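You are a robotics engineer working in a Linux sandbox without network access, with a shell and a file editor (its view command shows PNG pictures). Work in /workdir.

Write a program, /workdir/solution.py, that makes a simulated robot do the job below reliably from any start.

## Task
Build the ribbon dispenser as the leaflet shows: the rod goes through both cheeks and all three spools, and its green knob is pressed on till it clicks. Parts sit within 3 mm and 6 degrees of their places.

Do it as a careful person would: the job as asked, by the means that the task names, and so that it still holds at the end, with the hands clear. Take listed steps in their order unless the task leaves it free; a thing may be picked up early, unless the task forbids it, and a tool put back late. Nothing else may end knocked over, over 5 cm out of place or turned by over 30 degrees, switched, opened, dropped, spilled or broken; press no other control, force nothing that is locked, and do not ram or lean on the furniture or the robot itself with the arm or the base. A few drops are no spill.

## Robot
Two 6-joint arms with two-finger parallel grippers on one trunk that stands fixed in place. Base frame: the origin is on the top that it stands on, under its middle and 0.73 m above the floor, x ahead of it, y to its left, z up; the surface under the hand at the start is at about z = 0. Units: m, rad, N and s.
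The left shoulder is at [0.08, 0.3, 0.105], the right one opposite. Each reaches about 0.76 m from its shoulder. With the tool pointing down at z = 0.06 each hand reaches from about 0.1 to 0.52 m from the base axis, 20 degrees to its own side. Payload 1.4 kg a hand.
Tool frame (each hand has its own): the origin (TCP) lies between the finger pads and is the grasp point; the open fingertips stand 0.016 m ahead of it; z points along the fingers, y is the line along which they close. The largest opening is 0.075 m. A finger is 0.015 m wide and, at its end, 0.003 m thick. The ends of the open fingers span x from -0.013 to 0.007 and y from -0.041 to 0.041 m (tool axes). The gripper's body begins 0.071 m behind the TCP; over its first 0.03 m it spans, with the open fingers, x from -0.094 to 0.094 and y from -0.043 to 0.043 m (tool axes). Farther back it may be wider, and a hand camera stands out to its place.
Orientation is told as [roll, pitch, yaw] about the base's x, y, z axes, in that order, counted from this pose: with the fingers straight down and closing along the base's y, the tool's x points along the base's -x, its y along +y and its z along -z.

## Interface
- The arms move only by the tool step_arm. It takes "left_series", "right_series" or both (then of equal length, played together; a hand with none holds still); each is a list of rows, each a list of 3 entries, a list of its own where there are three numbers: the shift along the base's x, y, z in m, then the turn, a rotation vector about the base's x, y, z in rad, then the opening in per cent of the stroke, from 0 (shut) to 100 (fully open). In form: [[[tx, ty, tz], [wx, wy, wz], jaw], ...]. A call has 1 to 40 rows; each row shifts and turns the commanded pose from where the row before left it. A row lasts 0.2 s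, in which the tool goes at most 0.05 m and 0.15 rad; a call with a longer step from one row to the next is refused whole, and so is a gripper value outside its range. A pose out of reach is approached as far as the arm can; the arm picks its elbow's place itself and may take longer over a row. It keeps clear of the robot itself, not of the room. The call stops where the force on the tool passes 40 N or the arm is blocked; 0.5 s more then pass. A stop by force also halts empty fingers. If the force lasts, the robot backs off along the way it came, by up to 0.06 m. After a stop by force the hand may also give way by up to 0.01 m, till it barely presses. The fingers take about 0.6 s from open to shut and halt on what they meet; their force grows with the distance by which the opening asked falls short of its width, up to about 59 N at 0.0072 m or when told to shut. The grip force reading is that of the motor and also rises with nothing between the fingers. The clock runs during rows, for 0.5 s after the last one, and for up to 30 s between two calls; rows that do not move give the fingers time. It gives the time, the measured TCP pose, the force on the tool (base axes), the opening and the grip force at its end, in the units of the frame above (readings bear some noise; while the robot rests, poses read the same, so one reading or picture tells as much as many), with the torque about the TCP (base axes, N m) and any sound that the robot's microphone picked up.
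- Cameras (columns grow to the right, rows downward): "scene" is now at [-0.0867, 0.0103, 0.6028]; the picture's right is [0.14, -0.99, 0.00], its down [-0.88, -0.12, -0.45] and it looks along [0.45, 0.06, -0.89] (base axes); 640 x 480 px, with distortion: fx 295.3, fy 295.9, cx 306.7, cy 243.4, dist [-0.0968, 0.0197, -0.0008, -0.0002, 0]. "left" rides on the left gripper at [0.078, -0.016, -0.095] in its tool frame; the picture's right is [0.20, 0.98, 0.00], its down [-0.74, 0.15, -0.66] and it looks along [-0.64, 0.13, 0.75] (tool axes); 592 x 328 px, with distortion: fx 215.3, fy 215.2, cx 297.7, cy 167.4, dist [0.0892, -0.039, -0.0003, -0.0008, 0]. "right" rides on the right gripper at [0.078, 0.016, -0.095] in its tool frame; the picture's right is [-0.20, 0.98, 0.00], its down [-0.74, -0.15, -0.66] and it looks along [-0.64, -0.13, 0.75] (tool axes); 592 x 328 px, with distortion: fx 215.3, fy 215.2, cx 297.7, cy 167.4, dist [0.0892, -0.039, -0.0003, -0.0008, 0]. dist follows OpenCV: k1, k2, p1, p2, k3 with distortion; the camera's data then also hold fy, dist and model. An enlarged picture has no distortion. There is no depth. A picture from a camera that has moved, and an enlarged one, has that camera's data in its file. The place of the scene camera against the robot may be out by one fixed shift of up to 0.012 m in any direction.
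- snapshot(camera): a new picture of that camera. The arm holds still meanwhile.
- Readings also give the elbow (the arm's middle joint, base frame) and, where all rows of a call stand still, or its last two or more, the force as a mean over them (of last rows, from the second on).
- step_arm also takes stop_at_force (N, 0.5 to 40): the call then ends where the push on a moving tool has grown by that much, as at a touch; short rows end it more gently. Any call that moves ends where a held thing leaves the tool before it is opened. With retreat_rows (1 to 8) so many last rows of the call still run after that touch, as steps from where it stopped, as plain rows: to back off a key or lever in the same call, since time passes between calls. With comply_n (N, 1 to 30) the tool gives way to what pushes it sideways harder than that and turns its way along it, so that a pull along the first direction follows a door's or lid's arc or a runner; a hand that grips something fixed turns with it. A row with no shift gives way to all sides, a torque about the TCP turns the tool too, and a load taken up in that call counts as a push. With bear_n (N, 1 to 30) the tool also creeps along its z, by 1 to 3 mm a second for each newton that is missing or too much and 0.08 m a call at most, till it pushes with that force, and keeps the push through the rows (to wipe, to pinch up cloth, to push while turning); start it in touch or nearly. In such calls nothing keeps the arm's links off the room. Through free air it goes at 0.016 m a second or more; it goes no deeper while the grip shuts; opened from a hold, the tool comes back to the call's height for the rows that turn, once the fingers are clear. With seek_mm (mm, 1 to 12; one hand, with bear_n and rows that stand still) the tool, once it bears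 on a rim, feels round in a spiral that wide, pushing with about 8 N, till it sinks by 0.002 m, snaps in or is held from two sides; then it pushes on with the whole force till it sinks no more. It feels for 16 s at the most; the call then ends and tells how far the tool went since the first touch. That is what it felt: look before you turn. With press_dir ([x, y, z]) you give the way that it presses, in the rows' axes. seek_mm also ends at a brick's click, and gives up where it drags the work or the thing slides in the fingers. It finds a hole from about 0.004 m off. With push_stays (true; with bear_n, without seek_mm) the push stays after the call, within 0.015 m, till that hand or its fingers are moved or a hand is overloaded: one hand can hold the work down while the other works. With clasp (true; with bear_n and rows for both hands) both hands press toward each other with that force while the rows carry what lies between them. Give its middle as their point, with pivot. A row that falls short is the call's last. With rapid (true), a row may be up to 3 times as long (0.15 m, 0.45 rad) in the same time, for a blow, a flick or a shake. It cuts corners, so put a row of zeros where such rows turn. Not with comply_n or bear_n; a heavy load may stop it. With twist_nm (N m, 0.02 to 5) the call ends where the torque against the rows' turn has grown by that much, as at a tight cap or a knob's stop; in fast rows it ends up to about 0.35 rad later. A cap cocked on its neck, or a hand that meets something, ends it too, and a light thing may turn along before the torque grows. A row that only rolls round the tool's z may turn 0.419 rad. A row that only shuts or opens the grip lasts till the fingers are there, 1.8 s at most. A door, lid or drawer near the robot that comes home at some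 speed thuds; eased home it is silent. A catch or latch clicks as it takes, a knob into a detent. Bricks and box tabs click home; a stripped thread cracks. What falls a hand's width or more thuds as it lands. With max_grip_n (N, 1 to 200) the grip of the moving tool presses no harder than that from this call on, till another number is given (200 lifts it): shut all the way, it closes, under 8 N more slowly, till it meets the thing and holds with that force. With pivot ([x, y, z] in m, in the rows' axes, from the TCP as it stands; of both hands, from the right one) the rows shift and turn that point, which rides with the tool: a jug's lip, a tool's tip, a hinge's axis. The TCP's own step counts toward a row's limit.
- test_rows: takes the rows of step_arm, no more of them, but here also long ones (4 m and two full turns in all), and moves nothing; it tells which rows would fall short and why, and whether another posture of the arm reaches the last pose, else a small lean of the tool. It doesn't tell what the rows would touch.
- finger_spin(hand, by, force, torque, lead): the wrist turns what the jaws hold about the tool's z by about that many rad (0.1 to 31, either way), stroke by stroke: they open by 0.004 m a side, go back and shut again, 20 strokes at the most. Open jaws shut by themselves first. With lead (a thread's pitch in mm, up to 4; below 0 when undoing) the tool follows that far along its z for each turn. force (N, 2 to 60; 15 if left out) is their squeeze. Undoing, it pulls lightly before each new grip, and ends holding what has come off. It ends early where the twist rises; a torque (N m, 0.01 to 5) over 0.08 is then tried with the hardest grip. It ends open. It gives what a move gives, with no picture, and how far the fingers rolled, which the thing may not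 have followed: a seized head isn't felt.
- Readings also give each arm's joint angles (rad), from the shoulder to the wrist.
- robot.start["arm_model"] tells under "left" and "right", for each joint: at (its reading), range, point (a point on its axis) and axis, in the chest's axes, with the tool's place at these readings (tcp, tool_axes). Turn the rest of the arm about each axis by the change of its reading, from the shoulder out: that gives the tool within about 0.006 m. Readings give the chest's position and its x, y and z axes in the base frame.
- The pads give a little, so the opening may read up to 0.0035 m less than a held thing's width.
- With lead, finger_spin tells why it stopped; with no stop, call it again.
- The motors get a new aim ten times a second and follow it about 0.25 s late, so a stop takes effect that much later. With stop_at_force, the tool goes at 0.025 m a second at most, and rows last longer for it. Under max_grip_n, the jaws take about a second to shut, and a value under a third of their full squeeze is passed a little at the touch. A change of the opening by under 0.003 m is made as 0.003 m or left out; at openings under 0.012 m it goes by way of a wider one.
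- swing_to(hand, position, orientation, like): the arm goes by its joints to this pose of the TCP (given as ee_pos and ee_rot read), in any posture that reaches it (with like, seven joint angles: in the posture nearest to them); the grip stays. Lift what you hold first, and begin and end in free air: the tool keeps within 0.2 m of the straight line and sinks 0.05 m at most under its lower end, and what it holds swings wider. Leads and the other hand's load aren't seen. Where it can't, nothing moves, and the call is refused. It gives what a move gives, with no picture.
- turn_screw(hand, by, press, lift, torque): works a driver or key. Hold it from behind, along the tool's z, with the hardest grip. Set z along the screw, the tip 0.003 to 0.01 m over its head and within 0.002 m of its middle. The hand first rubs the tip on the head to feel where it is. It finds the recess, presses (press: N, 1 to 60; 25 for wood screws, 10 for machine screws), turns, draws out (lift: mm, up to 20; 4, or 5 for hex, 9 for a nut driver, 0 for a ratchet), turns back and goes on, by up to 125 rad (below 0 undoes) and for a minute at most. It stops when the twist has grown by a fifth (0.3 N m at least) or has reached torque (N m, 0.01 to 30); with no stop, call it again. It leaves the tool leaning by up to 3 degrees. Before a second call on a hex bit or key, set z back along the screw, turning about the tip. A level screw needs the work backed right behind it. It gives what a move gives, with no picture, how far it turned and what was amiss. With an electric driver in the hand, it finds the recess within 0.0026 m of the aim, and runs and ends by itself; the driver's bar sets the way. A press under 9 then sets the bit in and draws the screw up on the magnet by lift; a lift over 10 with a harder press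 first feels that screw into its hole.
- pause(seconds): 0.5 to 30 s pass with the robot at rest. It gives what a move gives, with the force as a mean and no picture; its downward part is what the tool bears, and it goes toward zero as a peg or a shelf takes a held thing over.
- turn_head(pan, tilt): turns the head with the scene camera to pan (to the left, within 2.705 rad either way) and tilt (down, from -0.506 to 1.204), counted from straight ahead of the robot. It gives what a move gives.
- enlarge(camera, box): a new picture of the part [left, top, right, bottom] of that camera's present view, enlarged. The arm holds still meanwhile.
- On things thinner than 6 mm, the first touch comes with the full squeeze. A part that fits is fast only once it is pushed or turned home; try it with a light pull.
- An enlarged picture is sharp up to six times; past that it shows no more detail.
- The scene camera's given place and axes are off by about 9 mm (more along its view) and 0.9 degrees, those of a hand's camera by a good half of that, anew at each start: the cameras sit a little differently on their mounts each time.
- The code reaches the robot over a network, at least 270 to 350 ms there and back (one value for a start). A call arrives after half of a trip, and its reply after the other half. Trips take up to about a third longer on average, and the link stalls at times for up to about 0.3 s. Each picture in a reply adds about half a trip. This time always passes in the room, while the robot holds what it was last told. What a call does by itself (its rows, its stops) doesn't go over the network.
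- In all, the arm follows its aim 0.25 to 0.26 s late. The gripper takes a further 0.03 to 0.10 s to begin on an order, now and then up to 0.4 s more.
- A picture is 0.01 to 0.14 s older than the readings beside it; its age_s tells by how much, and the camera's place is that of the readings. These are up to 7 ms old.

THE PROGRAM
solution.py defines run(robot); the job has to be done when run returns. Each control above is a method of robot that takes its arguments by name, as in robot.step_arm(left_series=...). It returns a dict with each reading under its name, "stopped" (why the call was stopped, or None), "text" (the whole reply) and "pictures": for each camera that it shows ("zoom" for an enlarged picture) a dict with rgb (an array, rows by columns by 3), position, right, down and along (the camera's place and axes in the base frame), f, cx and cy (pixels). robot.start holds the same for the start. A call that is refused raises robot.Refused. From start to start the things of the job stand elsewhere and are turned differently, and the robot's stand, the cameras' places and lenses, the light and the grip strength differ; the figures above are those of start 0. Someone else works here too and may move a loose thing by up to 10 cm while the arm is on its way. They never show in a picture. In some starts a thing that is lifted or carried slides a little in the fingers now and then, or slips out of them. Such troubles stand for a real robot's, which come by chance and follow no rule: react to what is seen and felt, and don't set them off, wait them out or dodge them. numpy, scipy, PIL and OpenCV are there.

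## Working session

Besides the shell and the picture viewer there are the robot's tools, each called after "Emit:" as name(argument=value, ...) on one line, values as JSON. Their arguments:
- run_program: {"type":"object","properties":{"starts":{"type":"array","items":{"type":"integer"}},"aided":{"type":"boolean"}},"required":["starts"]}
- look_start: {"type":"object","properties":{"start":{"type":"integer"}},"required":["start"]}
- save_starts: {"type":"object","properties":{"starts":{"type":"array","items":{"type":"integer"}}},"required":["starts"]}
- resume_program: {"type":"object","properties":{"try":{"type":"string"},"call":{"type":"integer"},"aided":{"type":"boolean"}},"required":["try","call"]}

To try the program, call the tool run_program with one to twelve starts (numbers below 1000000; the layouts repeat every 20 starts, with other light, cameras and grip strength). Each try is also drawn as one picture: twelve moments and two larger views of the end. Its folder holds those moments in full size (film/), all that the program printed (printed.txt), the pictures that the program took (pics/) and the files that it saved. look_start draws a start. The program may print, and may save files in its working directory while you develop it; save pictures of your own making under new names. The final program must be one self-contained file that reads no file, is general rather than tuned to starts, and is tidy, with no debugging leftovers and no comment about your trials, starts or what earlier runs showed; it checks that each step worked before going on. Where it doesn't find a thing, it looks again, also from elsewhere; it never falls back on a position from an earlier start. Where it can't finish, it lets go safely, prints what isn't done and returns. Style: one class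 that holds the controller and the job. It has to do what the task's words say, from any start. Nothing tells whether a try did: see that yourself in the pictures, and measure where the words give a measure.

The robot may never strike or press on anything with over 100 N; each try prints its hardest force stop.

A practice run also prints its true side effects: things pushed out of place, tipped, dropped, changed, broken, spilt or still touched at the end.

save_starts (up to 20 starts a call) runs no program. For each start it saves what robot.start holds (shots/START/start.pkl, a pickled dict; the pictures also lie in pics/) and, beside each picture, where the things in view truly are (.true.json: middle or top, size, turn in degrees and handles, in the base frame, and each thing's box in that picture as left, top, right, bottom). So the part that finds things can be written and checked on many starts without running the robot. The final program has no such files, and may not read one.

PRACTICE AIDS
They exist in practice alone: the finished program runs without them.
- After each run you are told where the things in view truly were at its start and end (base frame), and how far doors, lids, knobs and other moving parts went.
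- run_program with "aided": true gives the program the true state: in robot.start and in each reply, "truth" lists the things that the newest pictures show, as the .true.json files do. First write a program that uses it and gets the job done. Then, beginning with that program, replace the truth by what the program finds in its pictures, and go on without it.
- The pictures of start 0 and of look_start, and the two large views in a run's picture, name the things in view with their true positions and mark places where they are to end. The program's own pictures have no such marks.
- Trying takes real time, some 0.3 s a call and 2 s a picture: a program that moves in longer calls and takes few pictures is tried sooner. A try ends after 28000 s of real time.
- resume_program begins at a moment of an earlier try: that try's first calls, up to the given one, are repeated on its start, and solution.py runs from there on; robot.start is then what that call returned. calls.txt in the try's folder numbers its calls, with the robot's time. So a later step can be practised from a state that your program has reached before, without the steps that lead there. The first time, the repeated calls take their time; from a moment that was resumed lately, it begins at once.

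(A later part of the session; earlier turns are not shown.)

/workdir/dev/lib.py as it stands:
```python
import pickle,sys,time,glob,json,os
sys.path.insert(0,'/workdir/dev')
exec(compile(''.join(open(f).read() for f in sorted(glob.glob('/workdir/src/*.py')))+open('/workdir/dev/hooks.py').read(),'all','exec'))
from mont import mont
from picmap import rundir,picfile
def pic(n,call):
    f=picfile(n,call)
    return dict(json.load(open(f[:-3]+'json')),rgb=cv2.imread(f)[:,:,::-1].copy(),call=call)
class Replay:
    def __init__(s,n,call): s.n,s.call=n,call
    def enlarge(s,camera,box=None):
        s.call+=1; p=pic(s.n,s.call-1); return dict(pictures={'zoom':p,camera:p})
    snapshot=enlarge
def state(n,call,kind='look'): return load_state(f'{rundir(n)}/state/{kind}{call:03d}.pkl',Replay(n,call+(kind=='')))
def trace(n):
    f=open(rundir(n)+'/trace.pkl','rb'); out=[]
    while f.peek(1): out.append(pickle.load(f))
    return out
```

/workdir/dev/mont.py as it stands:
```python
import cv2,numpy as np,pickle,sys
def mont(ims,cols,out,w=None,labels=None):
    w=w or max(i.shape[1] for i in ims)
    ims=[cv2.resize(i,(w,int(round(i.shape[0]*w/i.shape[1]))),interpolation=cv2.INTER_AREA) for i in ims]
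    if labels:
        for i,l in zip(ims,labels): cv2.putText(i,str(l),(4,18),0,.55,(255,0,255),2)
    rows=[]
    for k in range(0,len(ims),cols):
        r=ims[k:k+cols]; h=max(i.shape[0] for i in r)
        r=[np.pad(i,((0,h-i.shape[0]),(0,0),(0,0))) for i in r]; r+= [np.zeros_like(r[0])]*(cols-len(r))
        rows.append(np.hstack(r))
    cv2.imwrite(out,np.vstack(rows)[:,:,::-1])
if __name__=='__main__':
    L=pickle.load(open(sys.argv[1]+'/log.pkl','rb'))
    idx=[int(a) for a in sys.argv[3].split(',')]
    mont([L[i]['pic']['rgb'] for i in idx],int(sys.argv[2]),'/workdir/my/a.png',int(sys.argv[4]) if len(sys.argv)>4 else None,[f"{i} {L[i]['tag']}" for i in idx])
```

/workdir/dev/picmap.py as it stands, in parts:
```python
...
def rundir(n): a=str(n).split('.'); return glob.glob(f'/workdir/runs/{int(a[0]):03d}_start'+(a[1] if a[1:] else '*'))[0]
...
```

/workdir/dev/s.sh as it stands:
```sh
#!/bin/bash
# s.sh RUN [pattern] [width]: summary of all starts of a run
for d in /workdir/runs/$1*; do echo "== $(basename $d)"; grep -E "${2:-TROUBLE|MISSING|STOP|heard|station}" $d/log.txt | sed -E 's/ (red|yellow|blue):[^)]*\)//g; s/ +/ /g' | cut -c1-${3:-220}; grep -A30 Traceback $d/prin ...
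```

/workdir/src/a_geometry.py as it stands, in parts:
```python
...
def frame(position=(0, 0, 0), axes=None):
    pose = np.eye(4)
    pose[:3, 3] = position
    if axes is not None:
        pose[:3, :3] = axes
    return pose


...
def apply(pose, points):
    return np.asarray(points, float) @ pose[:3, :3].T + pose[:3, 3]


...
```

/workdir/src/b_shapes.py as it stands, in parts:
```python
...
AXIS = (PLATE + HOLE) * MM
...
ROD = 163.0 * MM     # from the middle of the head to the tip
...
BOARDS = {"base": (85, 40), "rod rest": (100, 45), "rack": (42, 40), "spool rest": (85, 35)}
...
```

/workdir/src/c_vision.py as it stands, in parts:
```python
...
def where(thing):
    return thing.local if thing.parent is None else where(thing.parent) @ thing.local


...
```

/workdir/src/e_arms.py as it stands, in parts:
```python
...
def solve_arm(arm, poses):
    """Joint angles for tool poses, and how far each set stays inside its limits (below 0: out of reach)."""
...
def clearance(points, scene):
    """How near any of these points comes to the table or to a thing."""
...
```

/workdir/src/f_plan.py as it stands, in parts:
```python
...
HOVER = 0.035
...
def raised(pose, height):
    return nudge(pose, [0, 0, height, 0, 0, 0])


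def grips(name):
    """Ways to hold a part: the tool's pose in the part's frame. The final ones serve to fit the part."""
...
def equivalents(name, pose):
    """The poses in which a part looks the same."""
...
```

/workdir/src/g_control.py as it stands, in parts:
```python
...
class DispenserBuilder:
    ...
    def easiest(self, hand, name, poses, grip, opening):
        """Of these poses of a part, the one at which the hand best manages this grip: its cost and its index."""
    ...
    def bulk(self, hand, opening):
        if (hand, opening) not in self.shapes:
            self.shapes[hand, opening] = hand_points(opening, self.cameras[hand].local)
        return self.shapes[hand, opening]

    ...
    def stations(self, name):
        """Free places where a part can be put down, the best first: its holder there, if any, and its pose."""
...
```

Emit:
run_program(starts=[40,41,42,43,44,45,46,47,48,49,50,51], aided=true)

```text
start 40: the program ran to its end; ended at 333 s after 156 calls; force stops 0; side effects: none; picture: runs/027_start40/film.png
truly, at the start (base frame, m): dispenser base middle [0.227, -0.079, 0.018], turned 2.0 degrees; red ribbon spool middle [0.356, 0.065, 0.036], turned 90.0 degrees; yellow ribbon spool middle [0.357, 0.181, 0.036], turned 90.0 degrees; blue ribbon spool middle [0.357, 0.125, 0.036], turned 90.0 degrees; dispenser cheek middle [0.073, 0.086, 0.037], turned 31.0 degrees; dispenser cheek middle [0.117, 0.113, 0.037], turned 31.0 degrees; dispenser rod middle [0.279, -0.241, 0.023], turned -53.0 degrees; end knob middle [0.198, -0.208, 0.022], turned 130.0 degrees; letter l type block middle [0.27, 0.269, 0.012], turned -75.0 degrees; letter a type block middle [0.247, 0.338, 0.012], turned -71.0 degrees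; dispenser leaflet middle [0.531, -0.163, 0.133], turned -88.0 degrees; rod rest middle [0.257, -0.253, 0.012], turned -56.0 degrees; letter u type block middle [0.292, 0.44, 0.012], turned -157.0 degrees; spool rest middle [0.357, 0.121, 0.009], turned -90.0 degrees; lock wedge middle [0.18, 0.265, 0.011], turned -77.0 degrees; letter t type block middle [0.167, 0.334, 0.012], turned -96.0 degrees
truly, at the end (base frame, m): dispenser base middle [0.22, 0.022, 0.018], turned -90.0 degrees; red ribbon spool middle [0.221, 0.056, 0.048], turned 180.0 degrees; yellow ribbon spool middle [0.22, 0.016, 0.048], turned 0.0 degrees; blue ribbon spool middle [0.22, -0.018, 0.048], turned -1.0 degrees; dispenser cheek middle [0.22, -0.044, 0.04], turned -90.0 degrees; dispenser cheek middle [0.221, 0.088, 0.04], turned 90.0 degrees; dispenser rod middle [0.279, -0.241, 0.023], turned -53.0 degrees; end knob middle [0.198, -0.208, 0.022], turned 130.0 degrees; letter a type block middle [0.247, 0.338, 0.012], turned -71.0 degrees; letter u type block middle [0.292, 0.44, 0.012], turned -157.0 degrees; letter t type block middle [0.167, 0.334, 0.012], turned -96.0 degrees; letter h type block middle [0.293, 0.53, 0.012], turned -93.0 degrees; letter l type block middle [0.27, 0.269, 0.012], turned -75.0 degrees; lock wedge middle [0.18, 0.265, 0.011], turned -77.0 degrees; rod rest middle [0.257, -0.253, 0.012], turned -56.0 degrees; type leaflet middle [0.506, 0.559, 0.133], turned -87.0 degrees

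start 41: the program ran to its end; ended at 681 s after 436 calls; force stops 0; side effects: rb rod is still touched; rb cheek0 is still touched; picture: runs/027_start41/film.png
truly, at the start (base frame, m): dispenser base middle [0.187, 0.053, 0.018], turned -168.0 degrees; red ribbon spool middle [0.363, 0.119, 0.036], turned 82.0 degrees; yellow ribbon spool middle [0.38, 0.234, 0.036], turned 82.0 degrees; blue ribbon spool middle [0.372, 0.179, 0.036], turned 82.0 degrees; dispenser cheek middle [0.241, 0.211, 0.037], turned 33.0 degrees; dispenser cheek middle [0.284, 0.239, 0.037], turned 33.0 degrees; dispenser rod middle [0.385, -0.131, 0.023], turned -106.0 degrees; end knob middle [0.364, -0.046, 0.022], turned 77.0 degrees; spool rest middle [0.371, 0.175, 0.009], turned -98.0 degrees; slotted rack middle [0.263, 0.225, 0.008], turned -57.0 degrees; letter l type block middle [0.386, 0.463, 0.012], turned -84.0 degrees; rod rest middle [0.363, -0.12, 0.012], turned -110.0 degrees; lock wedge middle [0.296, 0.472, 0.011], turned -86.0 degrees; letter a type block middle [0.372, 0.535, 0.012], turned -80.0 degrees; letter t type block middle [0.293, 0.542, 0.012], turned -105.0 degrees; dispenser leaflet middle [0.593, 0.059, 0.133], turned -95.0 degrees
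truly, at the end (base frame, m): dispenser base middle [0.219, 0.074, 0.018], turned -88.0 degrees; red ribbon spool middle [0.217, 0.107, 0.051], turned 109.0 degrees; yellow ribbon spool middle [0.219, 0.068, 0.05], turned 176.0 degrees; blue ribbon spool middle [0.22, 0.035, 0.049], turned 173.0 degrees; dispenser cheek middle [0.221, 0.009, 0.043], turned 92.0 degrees; dispenser cheek middle [0.216, 0.139, 0.047], turned 92.0 degrees; dispenser rod middle [0.219, 0.068, 0.053], turned -75.0 degrees; end knob middle [0.364, -0.046, 0.022], turned 55.0 degrees; spool rest middle [0.371, 0.175, 0.009], turned -98.0 degrees; rod rest middle [0.363, -0.12, 0.012], turned -110.0 degrees; slotted rack middle [0.263, 0.225, 0.008], turned -57.0 degrees; dispenser leaflet middle [0.593, 0.059, 0.133], turned -95.0 degrees

start 42: the program ran to its end; ended at 252 s after 116 calls; force stops 0; side effects: none; picture: runs/027_start42/film.png
truly, at the start (base frame, m): dispenser base middle [0.239, 0.089, 0.018], turned 20.0 degrees; red ribbon spool middle [0.387, 0.17, 0.036], turned 92.0 degrees; yellow ribbon spool middle [0.383, 0.286, 0.036], turned 92.0 degrees; blue ribbon spool middle [0.385, 0.23, 0.036], turned 92.0 degrees; dispenser cheek middle [0.242, 0.229, 0.037], turned 22.0 degrees; dispenser cheek middle [0.29, 0.249, 0.037], turned 22.0 degrees; dispenser rod middle [0.338, -0.146, 0.023], turned -94.0 degrees; end knob middle [0.299, -0.067, 0.022], turned 89.0 degrees; spool rest middle [0.385, 0.226, 0.009], turned -88.0 degrees; letter l type block middle [0.331, 0.414, 0.012], turned -77.0 degrees; slotted rack middle [0.266, 0.239, 0.008], turned -68.0 degrees; rod rest middle [0.314, -0.14, 0.012], turned -98.0 degrees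; letter a type block middle [0.309, 0.483, 0.012], turned -73.0 degrees; dispenser leaflet middle [0.556, 0.045, 0.133], turned -86.0 degrees; letter u type block middle [0.357, 0.584, 0.012], turned -159.0 degrees; letter h type block middle [0.36, 0.674, 0.012], turned -95.0 degrees
truly, at the end (base frame, m): dispenser base middle [0.214, 0.018, 0.018], turned -90.0 degrees; red ribbon spool middle [0.214, 0.052, 0.048], turned 180.0 degrees; yellow ribbon spool middle [0.384, 0.262, 0.036], turned -178.0 degrees; blue ribbon spool middle [0.385, 0.23, 0.036], turned 5.0 degrees; dispenser cheek middle [0.213, -0.048, 0.04], turned 89.0 degrees; dispenser cheek middle [0.215, 0.084, 0.04], turned 89.0 degrees; dispenser rod middle [0.338, -0.146, 0.023], turned -94.0 degrees; end knob middle [0.299, -0.067, 0.022], turned 89.0 degrees; spool rest middle [0.385, 0.227, 0.009], turned -88.0 degrees; slotted rack middle [0.266, 0.239, 0.008], turned -68.0 degrees; letter l type block middle [0.331, 0.414, 0.012], turned -77.0 degrees; dispenser leaflet middle [0.556, 0.045, 0.133], turned -86.0 degrees; lock wedge middle [0.241, 0.412, 0.011], turned -79.0 degrees; letter a type block middle [0.309, 0.483, 0.012], turned -73.0 degrees; letter t type block middle [0.229, 0.481, 0.012], turned -98.0 degrees; rod rest middle [0.314, -0.14, 0.012], turned -98.0 degrees

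start 43: the program ran to its end; ended at 194 s after 92 calls; force stops 0; side effects: none; picture: runs/027_start43/film.png
truly, at the start (base frame, m): dispenser base middle [0.186, 0.002, 0.018], turned 51.0 degrees; red ribbon spool middle [0.328, 0.166, 0.036], turned 83.0 degrees; yellow ribbon spool middle [0.342, 0.281, 0.036], turned 83.0 degrees; blue ribbon spool middle [0.335, 0.225, 0.036], turned 83.0 degrees; dispenser cheek middle [0.157, 0.181, 0.037], turned 4.0 degrees; dispenser cheek middle [0.209, 0.185, 0.037], turned 4.0 degrees; dispenser rod middle [0.383, -0.165, 0.023], turned -76.0 degrees; end knob middle [0.322, -0.102, 0.022], turned 107.0 degrees; spool rest middle [0.335, 0.221, 0.009], turned -97.0 degrees; rod rest middle [0.358, -0.167, 0.012], turned -79.0 degrees; letter l type block middle [0.263, 0.394, 0.012], turned -75.0 degrees; letter a type block middle [0.239, 0.463, 0.012], turned -71.0 degrees; slotted rack middle [0.183, 0.183, 0.008], turned -86.0 degrees; dispenser leaflet middle [0.524, 0.041, 0.133], turned -85.0 degrees; letter t type block middle [0.159, 0.458, 0.012], turned -96.0 degrees; letter u type block middle [0.283, 0.566, 0.012], turned -157.0 degrees
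truly, at the end (base frame, m): dispenser base middle [0.223, 0.018, 0.018], turned -89.0 degrees; red ribbon spool middle [0.328, 0.153, 0.038], turned -165.0 degrees; yellow ribbon spool middle [0.342, 0.281, 0.036], turned -7.0 degrees; blue ribbon spool middle [0.335, 0.225, 0.036], turned -7.0 degrees; dispenser cheek middle [0.224, -0.048, 0.04], turned 90.0 degrees; dispenser cheek middle [0.222, 0.084, 0.04], turned 91.0 degrees; dispenser rod middle [0.383, -0.165, 0.023], turned -76.0 degrees; end knob middle [0.322, -0.102, 0.022], turned 107.0 degrees; spool rest middle [0.335, 0.221, 0.009], turned -97.0 degrees; slotted rack middle [0.184, 0.183, 0.008], turned -86.0 degrees; dispenser leaflet middle [0.524, 0.041, 0.133], turned -85.0 degrees; letter l type block middle [0.263, 0.394, 0.012], turned -75.0 degrees; rod rest middle [0.358, -0.167, 0.012], turned -79.0 degrees; lock wedge middle [0.173, 0.389, 0.011], turned -77.0 degrees; letter a type block middle [0.239, 0.463, 0.012], turned -71.0 degrees; letter t type block middle [0.159, 0.458, 0.012], turned -96.0 degrees

start 44: the program ran to its end; ended at 323 s after 155 calls; force stops 0; side effects: none; picture: runs/027_start44/film.png
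truly, at the start (base frame, m): dispenser base middle [0.257, -0.007, 0.018], turned 53.0 degrees; red ribbon spool middle [0.4, 0.036, 0.036], turned 96.0 degrees; yellow ribbon spool middle [0.388, 0.151, 0.036], turned 96.0 degrees; blue ribbon spool middle [0.394, 0.095, 0.036], turned 96.0 degrees; dispenser cheek middle [0.222, 0.176, 0.037], turned 6.0 degrees; dispenser cheek middle [0.273, 0.181, 0.037], turned 6.0 degrees; dispenser rod middle [0.344, -0.237, 0.023], turned -66.0 degrees; end knob middle [0.273, -0.185, 0.022], turned 117.0 degrees; letter l type block middle [0.338, 0.296, 0.012], turned -74.0 degrees; letter a type block middle [0.313, 0.364, 0.012], turned -70.0 degrees; rod rest middle [0.319, -0.242, 0.012], turned -70.0 degrees; lock wedge middle [0.248, 0.289, 0.011], turned -76.0 degrees; letter t type block middle [0.233, 0.358, 0.012], turned -95.0 degrees; letter u type block middle [0.355, 0.467, 0.012], turned -156.0 degrees; slotted rack middle [0.248, 0.179, 0.008], turned -84.0 degrees; spool rest middle [0.394, 0.091, 0.009], turned -84.0 degrees
truly, at the end (base frame, m): dispenser base middle [0.22, 0.018, 0.018], turned -89.0 degrees; red ribbon spool middle [0.22, 0.053, 0.048], turned -179.0 degrees; yellow ribbon spool middle [0.22, 0.013, 0.048], turned 1.0 degrees; blue ribbon spool middle [0.221, -0.022, 0.048], turned 175.0 degrees; dispenser cheek middle [0.221, -0.048, 0.04], turned 91.0 degrees; dispenser cheek middle [0.219, 0.084, 0.04], turned 90.0 degrees; dispenser rod middle [0.344, -0.237, 0.023], turned -66.0 degrees; end knob middle [0.273, -0.185, 0.022], turned 117.0 degrees; letter t type block middle [0.233, 0.358, 0.012], turned -95.0 degrees; letter a type block middle [0.313, 0.364, 0.012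], turned -70.0 degrees; lock wedge middle [0.248, 0.289, 0.011], turned -76.0 degrees; letter u type block middle [0.355, 0.467, 0.012], turned -156.0 degrees; letter l type block middle [0.338, 0.296, 0.012], turned -74.0 degrees; letter h type block middle [0.353, 0.557, 0.012], turned -92.0 degrees; rod rest middle [0.319, -0.242, 0.012], turned -70.0 degrees; slotted rack middle [0.247, 0.179, 0.008], turned -83.0 degrees

start 45: the program ran to its end; ended at 342 s after 155 calls; force stops 0; side effects: none; picture: runs/027_start45/film.png
truly, at the start (base frame, m): dispenser base middle [0.238, -0.103, 0.018], turned 35.0 degrees; red ribbon spool middle [0.425, 0.031, 0.036], turned 102.0 degrees; yellow ribbon spool middle [0.401, 0.145, 0.036], turned 102.0 degrees; blue ribbon spool middle [0.412, 0.09, 0.036], turned 102.0 degrees; dispenser cheek middle [0.158, 0.177, 0.037], turned -19.0 degrees; dispenser cheek middle [0.207, 0.161, 0.037], turned -19.0 degrees; dispenser rod middle [0.333, -0.335, 0.023], turned -76.0 degrees; end knob middle [0.271, -0.272, 0.022], turned 107.0 degrees; letter l type block middle [0.365, 0.283, 0.012], turned -77.0 degrees; letter a type block middle [0.343, 0.353, 0.012], turned -73.0 degrees; rod rest middle [0.308, -0.337, 0.012], turned -79.0 degrees; lock wedge middle [0.275, 0.281, 0.011], turned -79.0 degrees; letter t type block middle [0.264, 0.351, 0.012], turned -98.0 degrees; letter u type block middle [0.391, 0.454, 0.012], turned -159.0 degrees; spool rest middle [0.413, 0.086, 0.009], turned -78.0 degrees; letter h type block middle [0.395, 0.544, 0.012], turned -95.0 degrees
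truly, at the end (base frame, m): dispenser base middle [0.221, 0.008, 0.018], turned -90.0 degrees; red ribbon spool middle [0.22, 0.042, 0.048], turned -180.0 degrees; yellow ribbon spool middle [0.221, 0.003, 0.048], turned -180.0 degrees; blue ribbon spool middle [0.221, -0.031, 0.048], turned -35.0 degrees; dispenser cheek middle [0.22, 0.074, 0.04], turned 90.0 degrees; dispenser cheek middle [0.221, -0.058, 0.04], turned 90.0 degrees; dispenser rod middle [0.333, -0.335, 0.023], turned -76.0 degrees; end knob middle [0.271, -0.272, 0.022], turned 107.0 degrees; letter t type block middle [0.264, 0.351, 0.012], turned -98.0 degrees; rod rest middle [0.308, -0.337, 0.012], turned -79.0 degrees; lock wedge middle [0.275, 0.281, 0.011], turned -79.0 degrees; letter a type block middle [0.343, 0.353, 0.012], turned -73.0 degrees; letter u type block middle [0.391, 0.454, 0.012], turned -159.0 degrees; letter l type block middle [0.365, 0.283, 0.012], turned -77.0 degrees; slotted rack middle [0.181, 0.17, 0.008], turned -108.0 degrees; spool rest middle [0.413, 0.086, 0.009], turned -78.0 degrees

start 46: the program ran to its end; ended at 399 s after 184 calls; force stops 0; side effects: none; picture: runs/027_start46/film.png
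truly, at the start (base frame, m): dispenser base middle [0.266, 0.013, 0.018], turned 106.0 degrees; red ribbon spool middle [0.411, 0.036, 0.036], turned 93.0 degrees; yellow ribbon spool middle [0.405, 0.151, 0.036], turned 93.0 degrees; blue ribbon spool middle [0.408, 0.096, 0.036], turned 93.0 degrees; dispenser cheek middle [0.211, 0.186, 0.037], turned 4.0 degrees; dispenser cheek middle [0.263, 0.19, 0.037], turned 4.0 degrees; dispenser rod middle [0.426, -0.195, 0.023], turned -52.0 degrees; end knob middle [0.345, -0.163, 0.022], turned 131.0 degrees; letter l type block middle [0.337, 0.364, 0.012], turned -73.0 degrees; rod rest middle [0.404, -0.207, 0.012], turned -56.0 degrees; lock wedge middle [0.248, 0.357, 0.011], turned -75.0 degrees; letter a type block middle [0.312, 0.432, 0.012], turned -69.0 degrees; slotted rack middle [0.237, 0.188, 0.008], turned -86.0 degrees; spool rest middle [0.408, 0.092, 0.009], turned -87.0 degrees; letter u type block middle [0.353, 0.536, 0.012], turned -155.0 degrees; dispenser leaflet middle [0.601, -0.056, 0.133], turned -87.0 degrees
truly, at the end (base frame, m): dispenser base middle [0.222, 0.017, 0.018], turned -90.0 degrees; red ribbon spool middle [0.223, 0.052, 0.048], turned 180.0 degrees; yellow ribbon spool middle [0.222, 0.012, 0.048], turned 180.0 degrees; blue ribbon spool middle [0.222, -0.022, 0.048], turned 0.0 degrees; dispenser cheek middle [0.222, -0.049, 0.04], turned 89.0 degrees; dispenser cheek middle [0.223, 0.083, 0.04], turned 90.0 degrees; dispenser rod middle [0.426, -0.195, 0.023], turned -52.0 degrees; end knob middle [0.345, -0.163, 0.022], turned 131.0 degrees; letter t type block middle [0.232, 0.426, 0.012], turned -94.0 degrees; lock wedge middle [0.248, 0.357, 0.011], turned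 -75.0 degrees; letter a type block middle [0.312, 0.432, 0.012], turned -69.0 degrees; letter l type block middle [0.337, 0.364, 0.012], turned -73.0 degrees; slotted rack middle [0.236, 0.188, 0.008], turned -86.0 degrees; letter h type block middle [0.35, 0.626, 0.012], turned -91.0 degrees; rod rest middle [0.404, -0.207, 0.012], turned -56.0 degrees; spool rest middle [0.408, 0.092, 0.009], turned -87.0 degrees

start 47: the program ran to its end; ended at 327 s after 155 calls; force stops 0; side effects: none; picture: runs/027_start47/film.png
truly, at the start (base frame, m): dispenser base middle [0.212, -0.048, 0.018], turned -112.0 degrees; red ribbon spool middle [0.334, -0.041, 0.036], turned 81.0 degrees; yellow ribbon spool middle [0.351, 0.074, 0.036], turned 81.0 degrees; blue ribbon spool middle [0.343, 0.018, 0.036], turned 81.0 degrees; dispenser cheek middle [0.122, 0.134, 0.037], turned -15.0 degrees; dispenser cheek middle [0.172, 0.12, 0.037], turned -15.0 degrees; dispenser rod middle [0.23, -0.34, 0.023], turned -105.0 degrees; end knob middle [0.207, -0.255, 0.022], turned 78.0 degrees; letter a type block middle [0.299, 0.311, 0.012], turned -79.0 degrees; letter l type block middle [0.312, 0.24, 0.012], turned -83.0 degrees; rod rest middle [0.207, -0.329, 0.012], turned -109.0 degrees; letter u type block middle [0.358, 0.406, 0.012], turned -165.0 degrees; letter t type block middle [0.219, 0.319, 0.012], turned -104.0 degrees; lock wedge middle [0.223, 0.248, 0.011], turned -85.0 degrees; letter h type block middle [0.372, 0.495, 0.012], turned -101.0 degrees; type leaflet middle [0.586, 0.495, 0.133], turned -95.0 degrees
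truly, at the end (base frame, m): dispenser base middle [0.234, 0.016, 0.018], turned -95.0 degrees; red ribbon spool middle [0.237, 0.051, 0.048], turned 175.0 degrees; yellow ribbon spool middle [0.234, 0.01, 0.048], turned 175.0 degrees; blue ribbon spool middle [0.23, -0.023, 0.048], turned 174.0 degrees; dispenser cheek middle [0.24, 0.082, 0.04], turned 85.0 degrees; dispenser cheek middle [0.228, -0.05, 0.04], turned 85.0 degrees; dispenser rod middle [0.23, -0.34, 0.023], turned -105.0 degrees; end knob middle [0.207, -0.255, 0.022], turned 78.0 degrees; letter t type block middle [0.219, 0.319, 0.012], turned -104.0 degrees; rod rest middle [0.207, -0.329, 0.012], turned -109.0 degrees; letter a type block middle [0.299, 0.311, 0.012], turned -79.0 degrees; letter u type block middle [0.358, 0.406, 0.012], turned -165.0 degrees; lock wedge middle [0.223, 0.248, 0.011], turned -85.0 degrees; letter h type block middle [0.372, 0.495, 0.012], turned -101.0 degrees; letter l type block middle [0.312, 0.24, 0.012], turned -83.0 degrees; slotted rack middle [0.148, 0.127, 0.008], turned -104.0 degrees

start 48: the program ran to its end; ended at 589 s after 352 calls; force stops 0; side effects: rb rod is still touched; rb knob is still touched; rb cheek0 is still touched; picture: runs/027_start48/film.png
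truly, at the start (base frame, m): dispenser base middle [0.192, -0.125, 0.018], turned -30.0 degrees; red ribbon spool middle [0.342, 0.111, 0.036], turned 98.0 degrees; yellow ribbon spool middle [0.325, 0.226, 0.036], turned 98.0 degrees; blue ribbon spool middle [0.333, 0.17, 0.036], turned 98.0 degrees; dispenser cheek middle [0.121, 0.074, 0.037], turned 23.0 degrees; dispenser cheek middle [0.169, 0.094, 0.037], turned 23.0 degrees; dispenser rod middle [0.4, -0.203, 0.023], turned -74.0 degrees; end knob middle [0.337, -0.143, 0.022], turned 109.0 degrees; letter l type block middle [0.289, 0.281, 0.012], turned -73.0 degrees; rod rest middle [0.375, -0.206, 0.012], turned -78.0 degrees; letter a type block middle [0.262, 0.349, 0.012], turned -69.0 degrees; spool rest middle [0.334, 0.166, 0.009], turned -82.0 degrees; letter u type block middle [0.302, 0.453, 0.012], turned -155.0 degrees; lock wedge middle [0.199, 0.272, 0.011], turned -75.0 degrees; letter t type block middle [0.182, 0.341, 0.012], turned -94.0 degrees; letter h type block middle [0.299, 0.543, 0.012], turned -91.0 degrees
truly, at the end (base frame, m): dispenser base middle [0.247, 0.018, 0.018], turned -88.0 degrees; red ribbon spool middle [0.246, 0.052, 0.048], turned 89.0 degrees; yellow ribbon spool middle [0.247, 0.013, 0.048], turned 89.0 degrees; blue ribbon spool middle [0.248, -0.022, 0.048], turned 2.0 degrees; dispenser cheek middle [0.25, -0.047, 0.042], turned -88.0 degrees; dispenser cheek middle [0.246, 0.085, 0.043], turned 92.0 degrees; dispenser rod middle [0.249, 0.013, 0.05], turned -175.0 degrees; end knob middle [0.245, 0.112, 0.049], turned 57.0 degrees; spool rest middle [0.334, 0.167, 0.009], turned -82.0 degrees; slotted rack middle [0.146, 0.084, 0.008], turned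 -66.0 degrees; lock wedge middle [0.199, 0.272, 0.011], turned -75.0 degrees; letter l type block middle [0.289, 0.281, 0.012], turned -73.0 degrees; rod rest middle [0.38, -0.207, 0.012], turned -78.0 degrees; letter a type block middle [0.262, 0.349, 0.012], turned -69.0 degrees; letter t type block middle [0.182, 0.341, 0.012], turned -94.0 degrees; dispenser leaflet middle [0.544, -0.009, 0.133], turned -85.0 degrees

start 49: the program ran to its end; ended at 613 s after 338 calls; force stops 0; side effects: none; picture: runs/027_start49/film.png
truly, at the start (base frame, m): dispenser base middle [0.188, -0.015, 0.018], turned 134.0 degrees; red ribbon spool middle [0.399, 0.101, 0.036], turned 90.0 degrees; yellow ribbon spool middle [0.4, 0.217, 0.036], turned 90.0 degrees; blue ribbon spool middle [0.399, 0.161, 0.036], turned 90.0 degrees; dispenser cheek middle [0.19, 0.142, 0.037], turned 17.0 degrees; dispenser cheek middle [0.24, 0.157, 0.037], turned 17.0 degrees; dispenser rod middle [0.434, -0.122, 0.023], turned -69.0 degrees; end knob middle [0.366, -0.066, 0.022], turned 113.0 degrees; letter l type block middle [0.327, 0.357, 0.012], turned -73.0 degrees; spool rest middle [0.399, 0.157, 0.009], turned -90.0 degrees; letter a type block middle [0.301, 0.425, 0.012], turned -69.0 degrees; lock wedge middle [0.237, 0.349, 0.011], turned -75.0 degrees; rod rest middle [0.409, -0.126, 0.012], turned -73.0 degrees; slotted rack middle [0.215, 0.15, 0.008], turned -73.0 degrees; letter u type block middle [0.343, 0.528, 0.012], turned -155.0 degrees; dispenser leaflet middle [0.59, 0.067, 0.133], turned -82.0 degrees
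truly, at the end (base frame, m): dispenser base middle [0.233, -0.002, 0.018], turned -90.0 degrees; red ribbon spool middle [0.233, 0.032, 0.048], turned 180.0 degrees; yellow ribbon spool middle [0.233, -0.008, 0.048], turned 0.0 degrees; blue ribbon spool middle [0.233, -0.041, 0.048], turned -170.0 degrees; dispenser cheek middle [0.233, -0.068, 0.04], turned 90.0 degrees; dispenser cheek middle [0.233, 0.064, 0.04], turned 90.0 degrees; dispenser rod middle [0.233, -0.007, 0.048], turned 180.0 degrees; end knob middle [0.233, 0.081, 0.048], turned 180.0 degrees; letter t type block middle [0.221, 0.418, 0.012], turned -94.0 degrees; lock wedge middle [0.237, 0.349, 0.011], turned -75.0 degrees; letter a type block middle [0.301, 0.425, 0.012], turned -69.0 degrees; letter l type block middle [0.327, 0.357, 0.012], turned -73.0 degrees; letter u type block middle [0.343, 0.528, 0.012], turned -155.0 degrees; slotted rack middle [0.215, 0.15, 0.008], turned -73.0 degrees; letter h type block middle [0.34, 0.619, 0.012], turned -91.0 degrees; spool rest middle [0.399, 0.156, 0.009], turned -90.0 degrees

start 50: the program ran to its end; ended at 234 s after 106 calls; force stops 0; side effects: rb red is still touched; picture: runs/027_start50/film.png
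truly, at the start (base frame, m): dispenser base middle [0.185, -0.059, 0.018], turned 41.0 degrees; red ribbon spool middle [0.402, 0.218, 0.036], turned 86.0 degrees; yellow ribbon spool middle [0.411, 0.334, 0.036], turned 86.0 degrees; blue ribbon spool middle [0.407, 0.278, 0.036], turned 86.0 degrees; dispenser cheek middle [0.253, 0.166, 0.037], turned -33.0 degrees; dispenser cheek middle [0.296, 0.137, 0.037], turned -33.0 degrees; dispenser rod middle [0.419, -0.204, 0.023], turned -93.0 degrees; end knob middle [0.379, -0.126, 0.022], turned 90.0 degrees; spool rest middle [0.406, 0.274, 0.009], turned -94.0 degrees; letter l type block middle [0.39, 0.392, 0.012], turned -84.0 degrees; rod rest middle [0.395, -0.198, 0.012], turned -97.0 degrees; lock wedge middle [0.3, 0.401, 0.011], turned -86.0 degrees; letter a type block middle [0.377, 0.464, 0.012], turned -80.0 degrees; slotted rack middle [0.275, 0.151, 0.008], turned -123.0 degrees; letter t type block middle [0.297, 0.472, 0.012], turned -105.0 degrees; letter u type block middle [0.436, 0.559, 0.012], turned -166.0 degrees
truly, at the end (base frame, m): dispenser base middle [0.211, 0.004, 0.018], turned -90.0 degrees; red ribbon spool middle [0.401, 0.218, 0.108], turned 166.0 degrees; yellow ribbon spool middle [0.411, 0.334, 0.036], turned 54.0 degrees; blue ribbon spool middle [0.407, 0.278, 0.036], turned 90.0 degrees; dispenser cheek middle [0.211, 0.07, 0.04], turned 91.0 degrees; dispenser cheek middle [0.211, -0.061, 0.04], turned 90.0 degrees; dispenser rod middle [0.419, -0.204, 0.023], turned -93.0 degrees; end knob middle [0.379, -0.126, 0.022], turned 90.0 degrees; spool rest middle [0.406, 0.274, 0.009], turned -94.0 degrees; slotted rack middle [0.274, 0.152, 0.008], turned -124.0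 degrees; letter l type block middle [0.39, 0.392, 0.012], turned -84.0 degrees; lock wedge middle [0.3, 0.401, 0.011], turned -86.0 degrees; letter a type block middle [0.377, 0.464, 0.012], turned -80.0 degrees; letter t type block middle [0.297, 0.472, 0.012], turned -105.0 degrees; rod rest middle [0.395, -0.198, 0.012], turned -97.0 degrees; dispenser leaflet middle [0.587, -0.079, 0.133], turned -92.0 degrees

start 51: the program ran to its end; ended at 243 s after 116 calls; force stops 0; side effects: none; picture: runs/027_start51/film.png
truly, at the start (base frame, m): dispenser base middle [0.108, 0.113, 0.018], turned 4.0 degrees; red ribbon spool middle [0.386, 0.244, 0.036], turned 87.0 degrees; yellow ribbon spool middle [0.391, 0.36, 0.036], turned 87.0 degrees; blue ribbon spool middle [0.388, 0.304, 0.036], turned 87.0 degrees; dispenser cheek middle [0.24, 0.297, 0.037], turned -26.0 degrees; dispenser cheek middle [0.287, 0.275, 0.037], turned -26.0 degrees; dispenser rod middle [0.429, -0.054, 0.023], turned -69.0 degrees; end knob middle [0.36, 0.001, 0.022], turned 114.0 degrees; spool rest middle [0.388, 0.3, 0.009], turned -93.0 degrees; slotted rack middle [0.263, 0.286, 0.008], turned -116.0 degrees; letter l type block middle [0.338, 0.435, 0.012], turned -74.0 degrees; letter a type block middle [0.313, 0.503, 0.012], turned -70.0 degrees; dispenser leaflet middle [0.584, 0.121, 0.133], turned -88.0 degrees; rod rest middle [0.404, -0.058, 0.012], turned -72.0 degrees; letter t type block middle [0.233, 0.497, 0.012], turned -95.0 degrees; letter u type block middle [0.356, 0.607, 0.012], turned -156.0 degrees
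truly, at the end (base frame, m): dispenser base middle [0.216, 0.016, 0.018], turned -90.0 degrees; red ribbon spool middle [0.216, 0.05, 0.048], turned -180.0 degrees; yellow ribbon spool middle [0.389, 0.336, 0.037], turned -36.0 degrees; blue ribbon spool middle [0.388, 0.304, 0.036], turned -3.0 degrees; dispenser cheek middle [0.216, 0.082, 0.04], turned -90.0 degrees; dispenser cheek middle [0.217, -0.05, 0.04], turned -89.0 degrees; dispenser rod middle [0.429, -0.054, 0.023], turned -69.0 degrees; end knob middle [0.36, 0.001, 0.022], turned 114.0 degrees; spool rest middle [0.388, 0.3, 0.009], turned -93.0 degrees; slotted rack middle [0.264, 0.286, 0.008], turned -115.0 degrees; letter l type block middle [0.338, 0.435, 0.012], turned -74.0 degrees; letter a type block middle [0.313, 0.503, 0.012], turned -70.0 degrees; dispenser leaflet middle [0.584, 0.121, 0.133], turned -88.0 degrees; letter u type block middle [0.356, 0.607, 0.012], turned -156.0 degrees; rod rest middle [0.404, -0.058, 0.012], turned -72.0 degrees; letter h type block middle [0.354, 0.697, 0.012], turned -92.0 degrees
```

```bash
cd /workdir; dev/s.sh 027 "TROUBLE|MISSING|STOP|heard|station|SEAT cheek" 170
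```

```text
== 027_start40
[50 102] SEAT cheek 1 (-0.2 -0.1 -0.1 | 0.0 -0.5 0.2)
[76 162] SEAT cheek 2 (0.0 -0.2 -0.2 | 0.5 -0.0 0.1)
[153 330] TROUBLE the rod is out of reach
== 027_start41
[49 98] SEAT cheek 1 (0.7 -0.1 -0.2 | -0.5 0.0 -0.2)
[75 158] SEAT cheek 2 (0.1 -0.4 -0.0 | 0.5 -0.3 -0.6)
[433 676] TROUBLE the rod does not go through
== 027_start42
[49 100] SEAT cheek 1 (0.2 -0.6 -0.0 | 0.7 -0.1 0.2)
[75 162] SEAT cheek 2 (0.2 -0.7 -0.2 | 0.6 -0.3 -0.5)
[113 250] step 21 l [367.5 218.8 136.8] F[ 0.9 -0.3 0.2] g0.0/0 STOP stopped in row 7 (left hand): the held thing left the tool; the commanded pose is now the measured on
[113 250] TROUBLE the yellow has left the hand
== 027_start43
[49 100] SEAT cheek 1 (-0.1 -0.5 -0.2 | 0.2 -0.4 0.1)
[75 160] SEAT cheek 2 (0.0 -0.3 -0.1 | 0.4 -0.4 -0.8)
[89 192] step 15 l [297.6 126.8 138.6] F[ 2.4 -2.2 1. ] g1.1/0 STOP stopped in row 7 (left hand): the held thing left the tool; the commanded pose is now the measured one
[89 192] TROUBLE the red has left the hand
== 027_start44
[49 96] SEAT cheek 1 (-0.2 0.3 -0.1 | 0.2 -0.2 -0.8)
[75 155] SEAT cheek 2 (-0.1 -0.3 0.1 | 0.6 -0.4 -0.6)
[152 320] TROUBLE the rod is out of reach
== 027_start45
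[49 103] SEAT cheek 1 (0.0 -0.2 -0.3 | -0.0 -0.3 -0.2)
[75 166] SEAT cheek 2 (0.1 -0.7 -0.1 | 0.5 -0.5 -0.3)
[152 338] TROUBLE the rod is out of reach
== 027_start46
[64 132] SEAT cheek 1 (0.1 -0.5 0.0 | 1.3 -0.0 0.1)
[93 204] SEAT cheek 2 (-0.0 2.1 7.1 | -7.6 -0.2 0.7)
[104 228] SEAT cheek 2 (0.0 -0.2 -0.2 | 0.6 -0.4 -0.3)
[181 395] TROUBLE the rod is out of reach
== 027_start47
[49 98] SEAT cheek 1 (0.4 0.3 -0.5 | -0.2 -0.2 -0.1)
[75 158] SEAT cheek 2 (0.4 0.1 0.1 | 0.5 0.4 0.1)
[152 324] TROUBLE the rod is out of reach
== 027_start48
[49 99] SEAT cheek 1 (0.8 0.5 1.2 | -0.5 0.3 -1.0)
[75 157] SEAT cheek 2 (0.3 -0.4 -0.5 | 0.5 0.4 -0.0)
[349 587] TROUBLE the knob does not find the rod's tip
== 027_start49
[49 98] SEAT cheek 1 (0.5 -0.1 -0.1 | 0.2 0.1 -0.1)
[76 161] SEAT cheek 2 (0.3 -0.2 2.1 | 0.9 -0.3 -0.7)
[87 186] SEAT cheek 2 (0.3 -0.6 -0.0 | 0.1 -0.1 -0.2)
[328 595] step 2 l [232. 83. 61.6] F[-0.9 15.4 1.3] g23.0/52 r [235.7 -81. 55.1] F[ -1.6 -15. -0.5] g22.7/52 heard: snap
[338 612] MISSING []
== 027_start50
[49 102] SEAT cheek 1 (0.5 -0.8 0.2 | 1.4 0.1 0.2)
[77 172] SEAT cheek 2 (0.3 2.1 9.9 | 1.4 -0.7 -0.2)
[89 198] SEAT cheek 2 (-0.5 -0.1 -0.2 | 0.1 -0.7 -0.1)
[103 233] TROUBLE the left hand did not get to its place
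== 027_start51
[49 94] SEAT cheek 1 (-0.3 0.5 -0.2 | -0.9 -0.4 -0.5)
[75 154] SEAT cheek 2 (-0.0 0.1 -0.2 | 0.0 -0.6 -0.2)
[113 241] step 25 l [389.3 295.5 136.7] F[-3.3 0. -1.1] g0.0/13 STOP stopped in row 7 (left hand): the held thing left the tool; the commanded pose is now the measured on
[113 241] TROUBLE the yellow has left the hand
```

```bash
cd /workdir && cat dev/picmap.py; for s in 40 44 45 46 47; do grep -E "CHECKPOINT (rod|trouble)" runs/027_start$s/log.txt; done; cat > dev/t20.py <<'E'
from lib import *
for s,c in ((40,150),(44,149),(45,149),(46,178),(47,149)):
    n=f'27.{s}'
    c=int([l for l in open(rundir(n)+'/log.txt') if 'CHECKPOINT trouble' in l][0][1:].split()[0])
    job=state(n,c,''); job.robot.call=c
    base=job.things['base']; goal=where(base)@frame((0.088+ROD,0,AXIS)); start=where(job.things['rod'])
    g=grips('rod')[0]
    print(s,'take',job.easiest('right','rod',equivalents('rod',start),g,g.opening),'put',job.easiest('right','rod',equivalents('rod',goal),g,g.width+.005))
    for nm,p in (('start',start),('goal',goal)):
        tool=p@g.pose
        print('  ',nm,tool[:3,3],solve_arm(job.hands['right'].arm,[tool,raised(tool,HOVER)]),[(t.name,round(clearance(apply(tool,job.bulk('right',g.opening)),[t])*1e3,1)) for t in job.things.values() if t.name in BOARDS])
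    st=list(job.stations('rod')); print('  stations',len(st))
E
cd dev && OMP_NUM_THREADS=1 python3 t20.py
```

```text
import glob
def rundir(n): a=str(n).split('.'); return glob.glob(f'/workdir/runs/{int(a[0]):03d}_start'+(a[1] if a[1:] else '*'))[0]
def picfile(n,call):
    d=rundir(n)
    calls=[int(l.split()[0]) for l in open(d+'/calls.txt') if l.split()[0].isdigit() and l.split()[3] in('enlarge','snapshot')]
    files=sorted((f for f in glob.glob(d+'/pics/*.png') if '/000_' not in f),key=lambda f:int(f.split('/')[-1].split('_')[0]))
    return files[calls.index(call)-len(calls)]
[151 324] CHECKPOINT rod
[153 330] CHECKPOINT trouble
[150 315] CHECKPOINT rod
[152 320] CHECKPOINT trouble
[150 332] CHECKPOINT rod
[152 338] CHECKPOINT trouble
[179 390] CHECKPOINT rod
[181 395] CHECKPOINT trouble
[150 319] CHECKPOINT rod
[152 324] CHECKPOINT trouble
40 take (inf, None) put (np.float64(0.04125765611378631), np.int64(0))
   start [ 0.33 -0.31  0.03] (array([[-0.18,  0.29,  1.92,  1.34,  1.18, -2.41],
       [-0.18,  0.25,  1.83,  1.47,  1.18, -2.41]]), array([-0.35, -0.35])) [('base', np.float64(10.0)), ('rod rest', np.float64(5.7)), ('rack', np.float64(10.0)), ('spool rest', np.float64(10.0))]
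   goal [ 0.22 -0.24  0.05] (array([[ 0.04, -0.43,  2.46,  1.08,  0.96, -1.52],
       [ 0.04, -0.45,  2.34,  1.23,  0.96, -1.52]]), array([0.35, 0.31])) [('base', np.float64(36.0)), ('rod rest', np.float64(21.0)), ('rack', np.float64(36.0)), ('spool rest', np.float64(36.0))]
  stations 68
44 take (inf, None) put (np.float64(0.07463948730097057), np.int64(0))
   start [ 0.37 -0.31  0.03] (array([[-0.2 ,  0.42,  1.74,  1.33,  1.06, -2.22],
       [-0.2 ,  0.38,  1.65,  1.45,  1.06, -2.22]]), array([-0.16, -0.16])) [('base', np.float64(9.5)), ('rod rest', np.float64(5.0)), ('rack', np.float64(9.5)), ('spool rest', np.float64(9.5))]
   goal [ 0.22 -0.24  0.05] (array([[ 0.01, -0.39,  2.44,  1.09,  0.96, -1.57],
       [ 0.01, -0.42,  2.32,  1.24,  0.96, -1.57]]), array([0.39, 0.29])) [('base', np.float64(36.0)), ('rod rest', np.float64(31.6)), ('rack', np.float64(36.0)), ('spool rest', np.float64(36.0))]
  stations 115
45 take (inf, None) put (np.float64(0.18942447380130562), np.int64(0))
   start [ 0.35 -0.42  0.03] (array([[-0.53,  0.46,  1.69,  1.41,  1.12, -2.38],
       [-0.53,  0.43,  1.6 ,  1.54,  1.12, -2.38]]), array([-0.32, -0.32])) [('base', np.float64(9.6)), ('rod rest', np.float64(5.0)), ('rack', np.float64(9.6)), ('spool rest', np.float64(9.6))]
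   goal [ 0.22 -0.25  0.05] (array([[-0.05, -0.39,  2.44,  1.13,  0.96, -1.63],
       [-0.05, -0.42,  2.32,  1.28,  0.96, -1.63]]), array([0.39, 0.26])) [('base', np.float64(36.0)), ('rod rest', np.float64(22.5)), ('rack', np.float64(36.0)), ('spool rest', np.float64(36.0))]
  stations 145
46 take (inf, None) put (np.float64(0.06926107969182016), np.int64(0))
   start [ 0.47 -0.26  0.03] (array([[-0.03,  0.87,  1.01,  1.64,  1.09, -2.29],
       [-0.03,  0.87,  0.87,  1.78,  1.09, -2.29]]), array([-0.23, -0.25])) [('base', np.float64(9.4)), ('rod rest', np.float64(5.0)), ('rack', np.float64(9.4)), ('spool rest', np.float64(9.4))]
   goal [ 0.22 -0.24  0.05] (array([[ 0.01, -0.42,  2.46,  1.09,  0.96, -1.55],
       [ 0.01, -0.44,  2.33,  1.24,  0.96, -1.55]]), array([0.36, 0.29])) [('base', np.float64(36.0)), ('rod rest', np.float64(36.0)), ('rack', np.float64(36.0)), ('spool rest', np.float64(36.0))]
  stations 162
47 take (inf, None) put (np.float64(0.23716087606037736), np.int64(0))
   start [ 0.2  -0.42  0.03] (array([[-0.95, -0.02,  2.29,  1.25,  1.09, -2.28],
       [-0.95, -0.08,  2.19,  1.41,  1.09, -2.28]]), array([-0.22, -0.22])) [('base', np.float64(9.7)), ('rod rest', np.float64(5.1)), ('rack', np.float64(9.7)), ('spool rest', np.float64(9.7))]
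   goal [ 0.21 -0.24  0.05] (array([[ 0.01, -0.52,  2.51,  1.07,  0.96, -1.44],
       [ 0.01, -0.53,  2.38,  1.22,  0.96, -1.44]]), array([0.26, 0.25])) [('base', np.float64(36.0)), ('rod rest', np.float64(21.0)), ('rack', np.float64(36.0)), ('spool rest', np.float64(36.0))]
  stations 71
```

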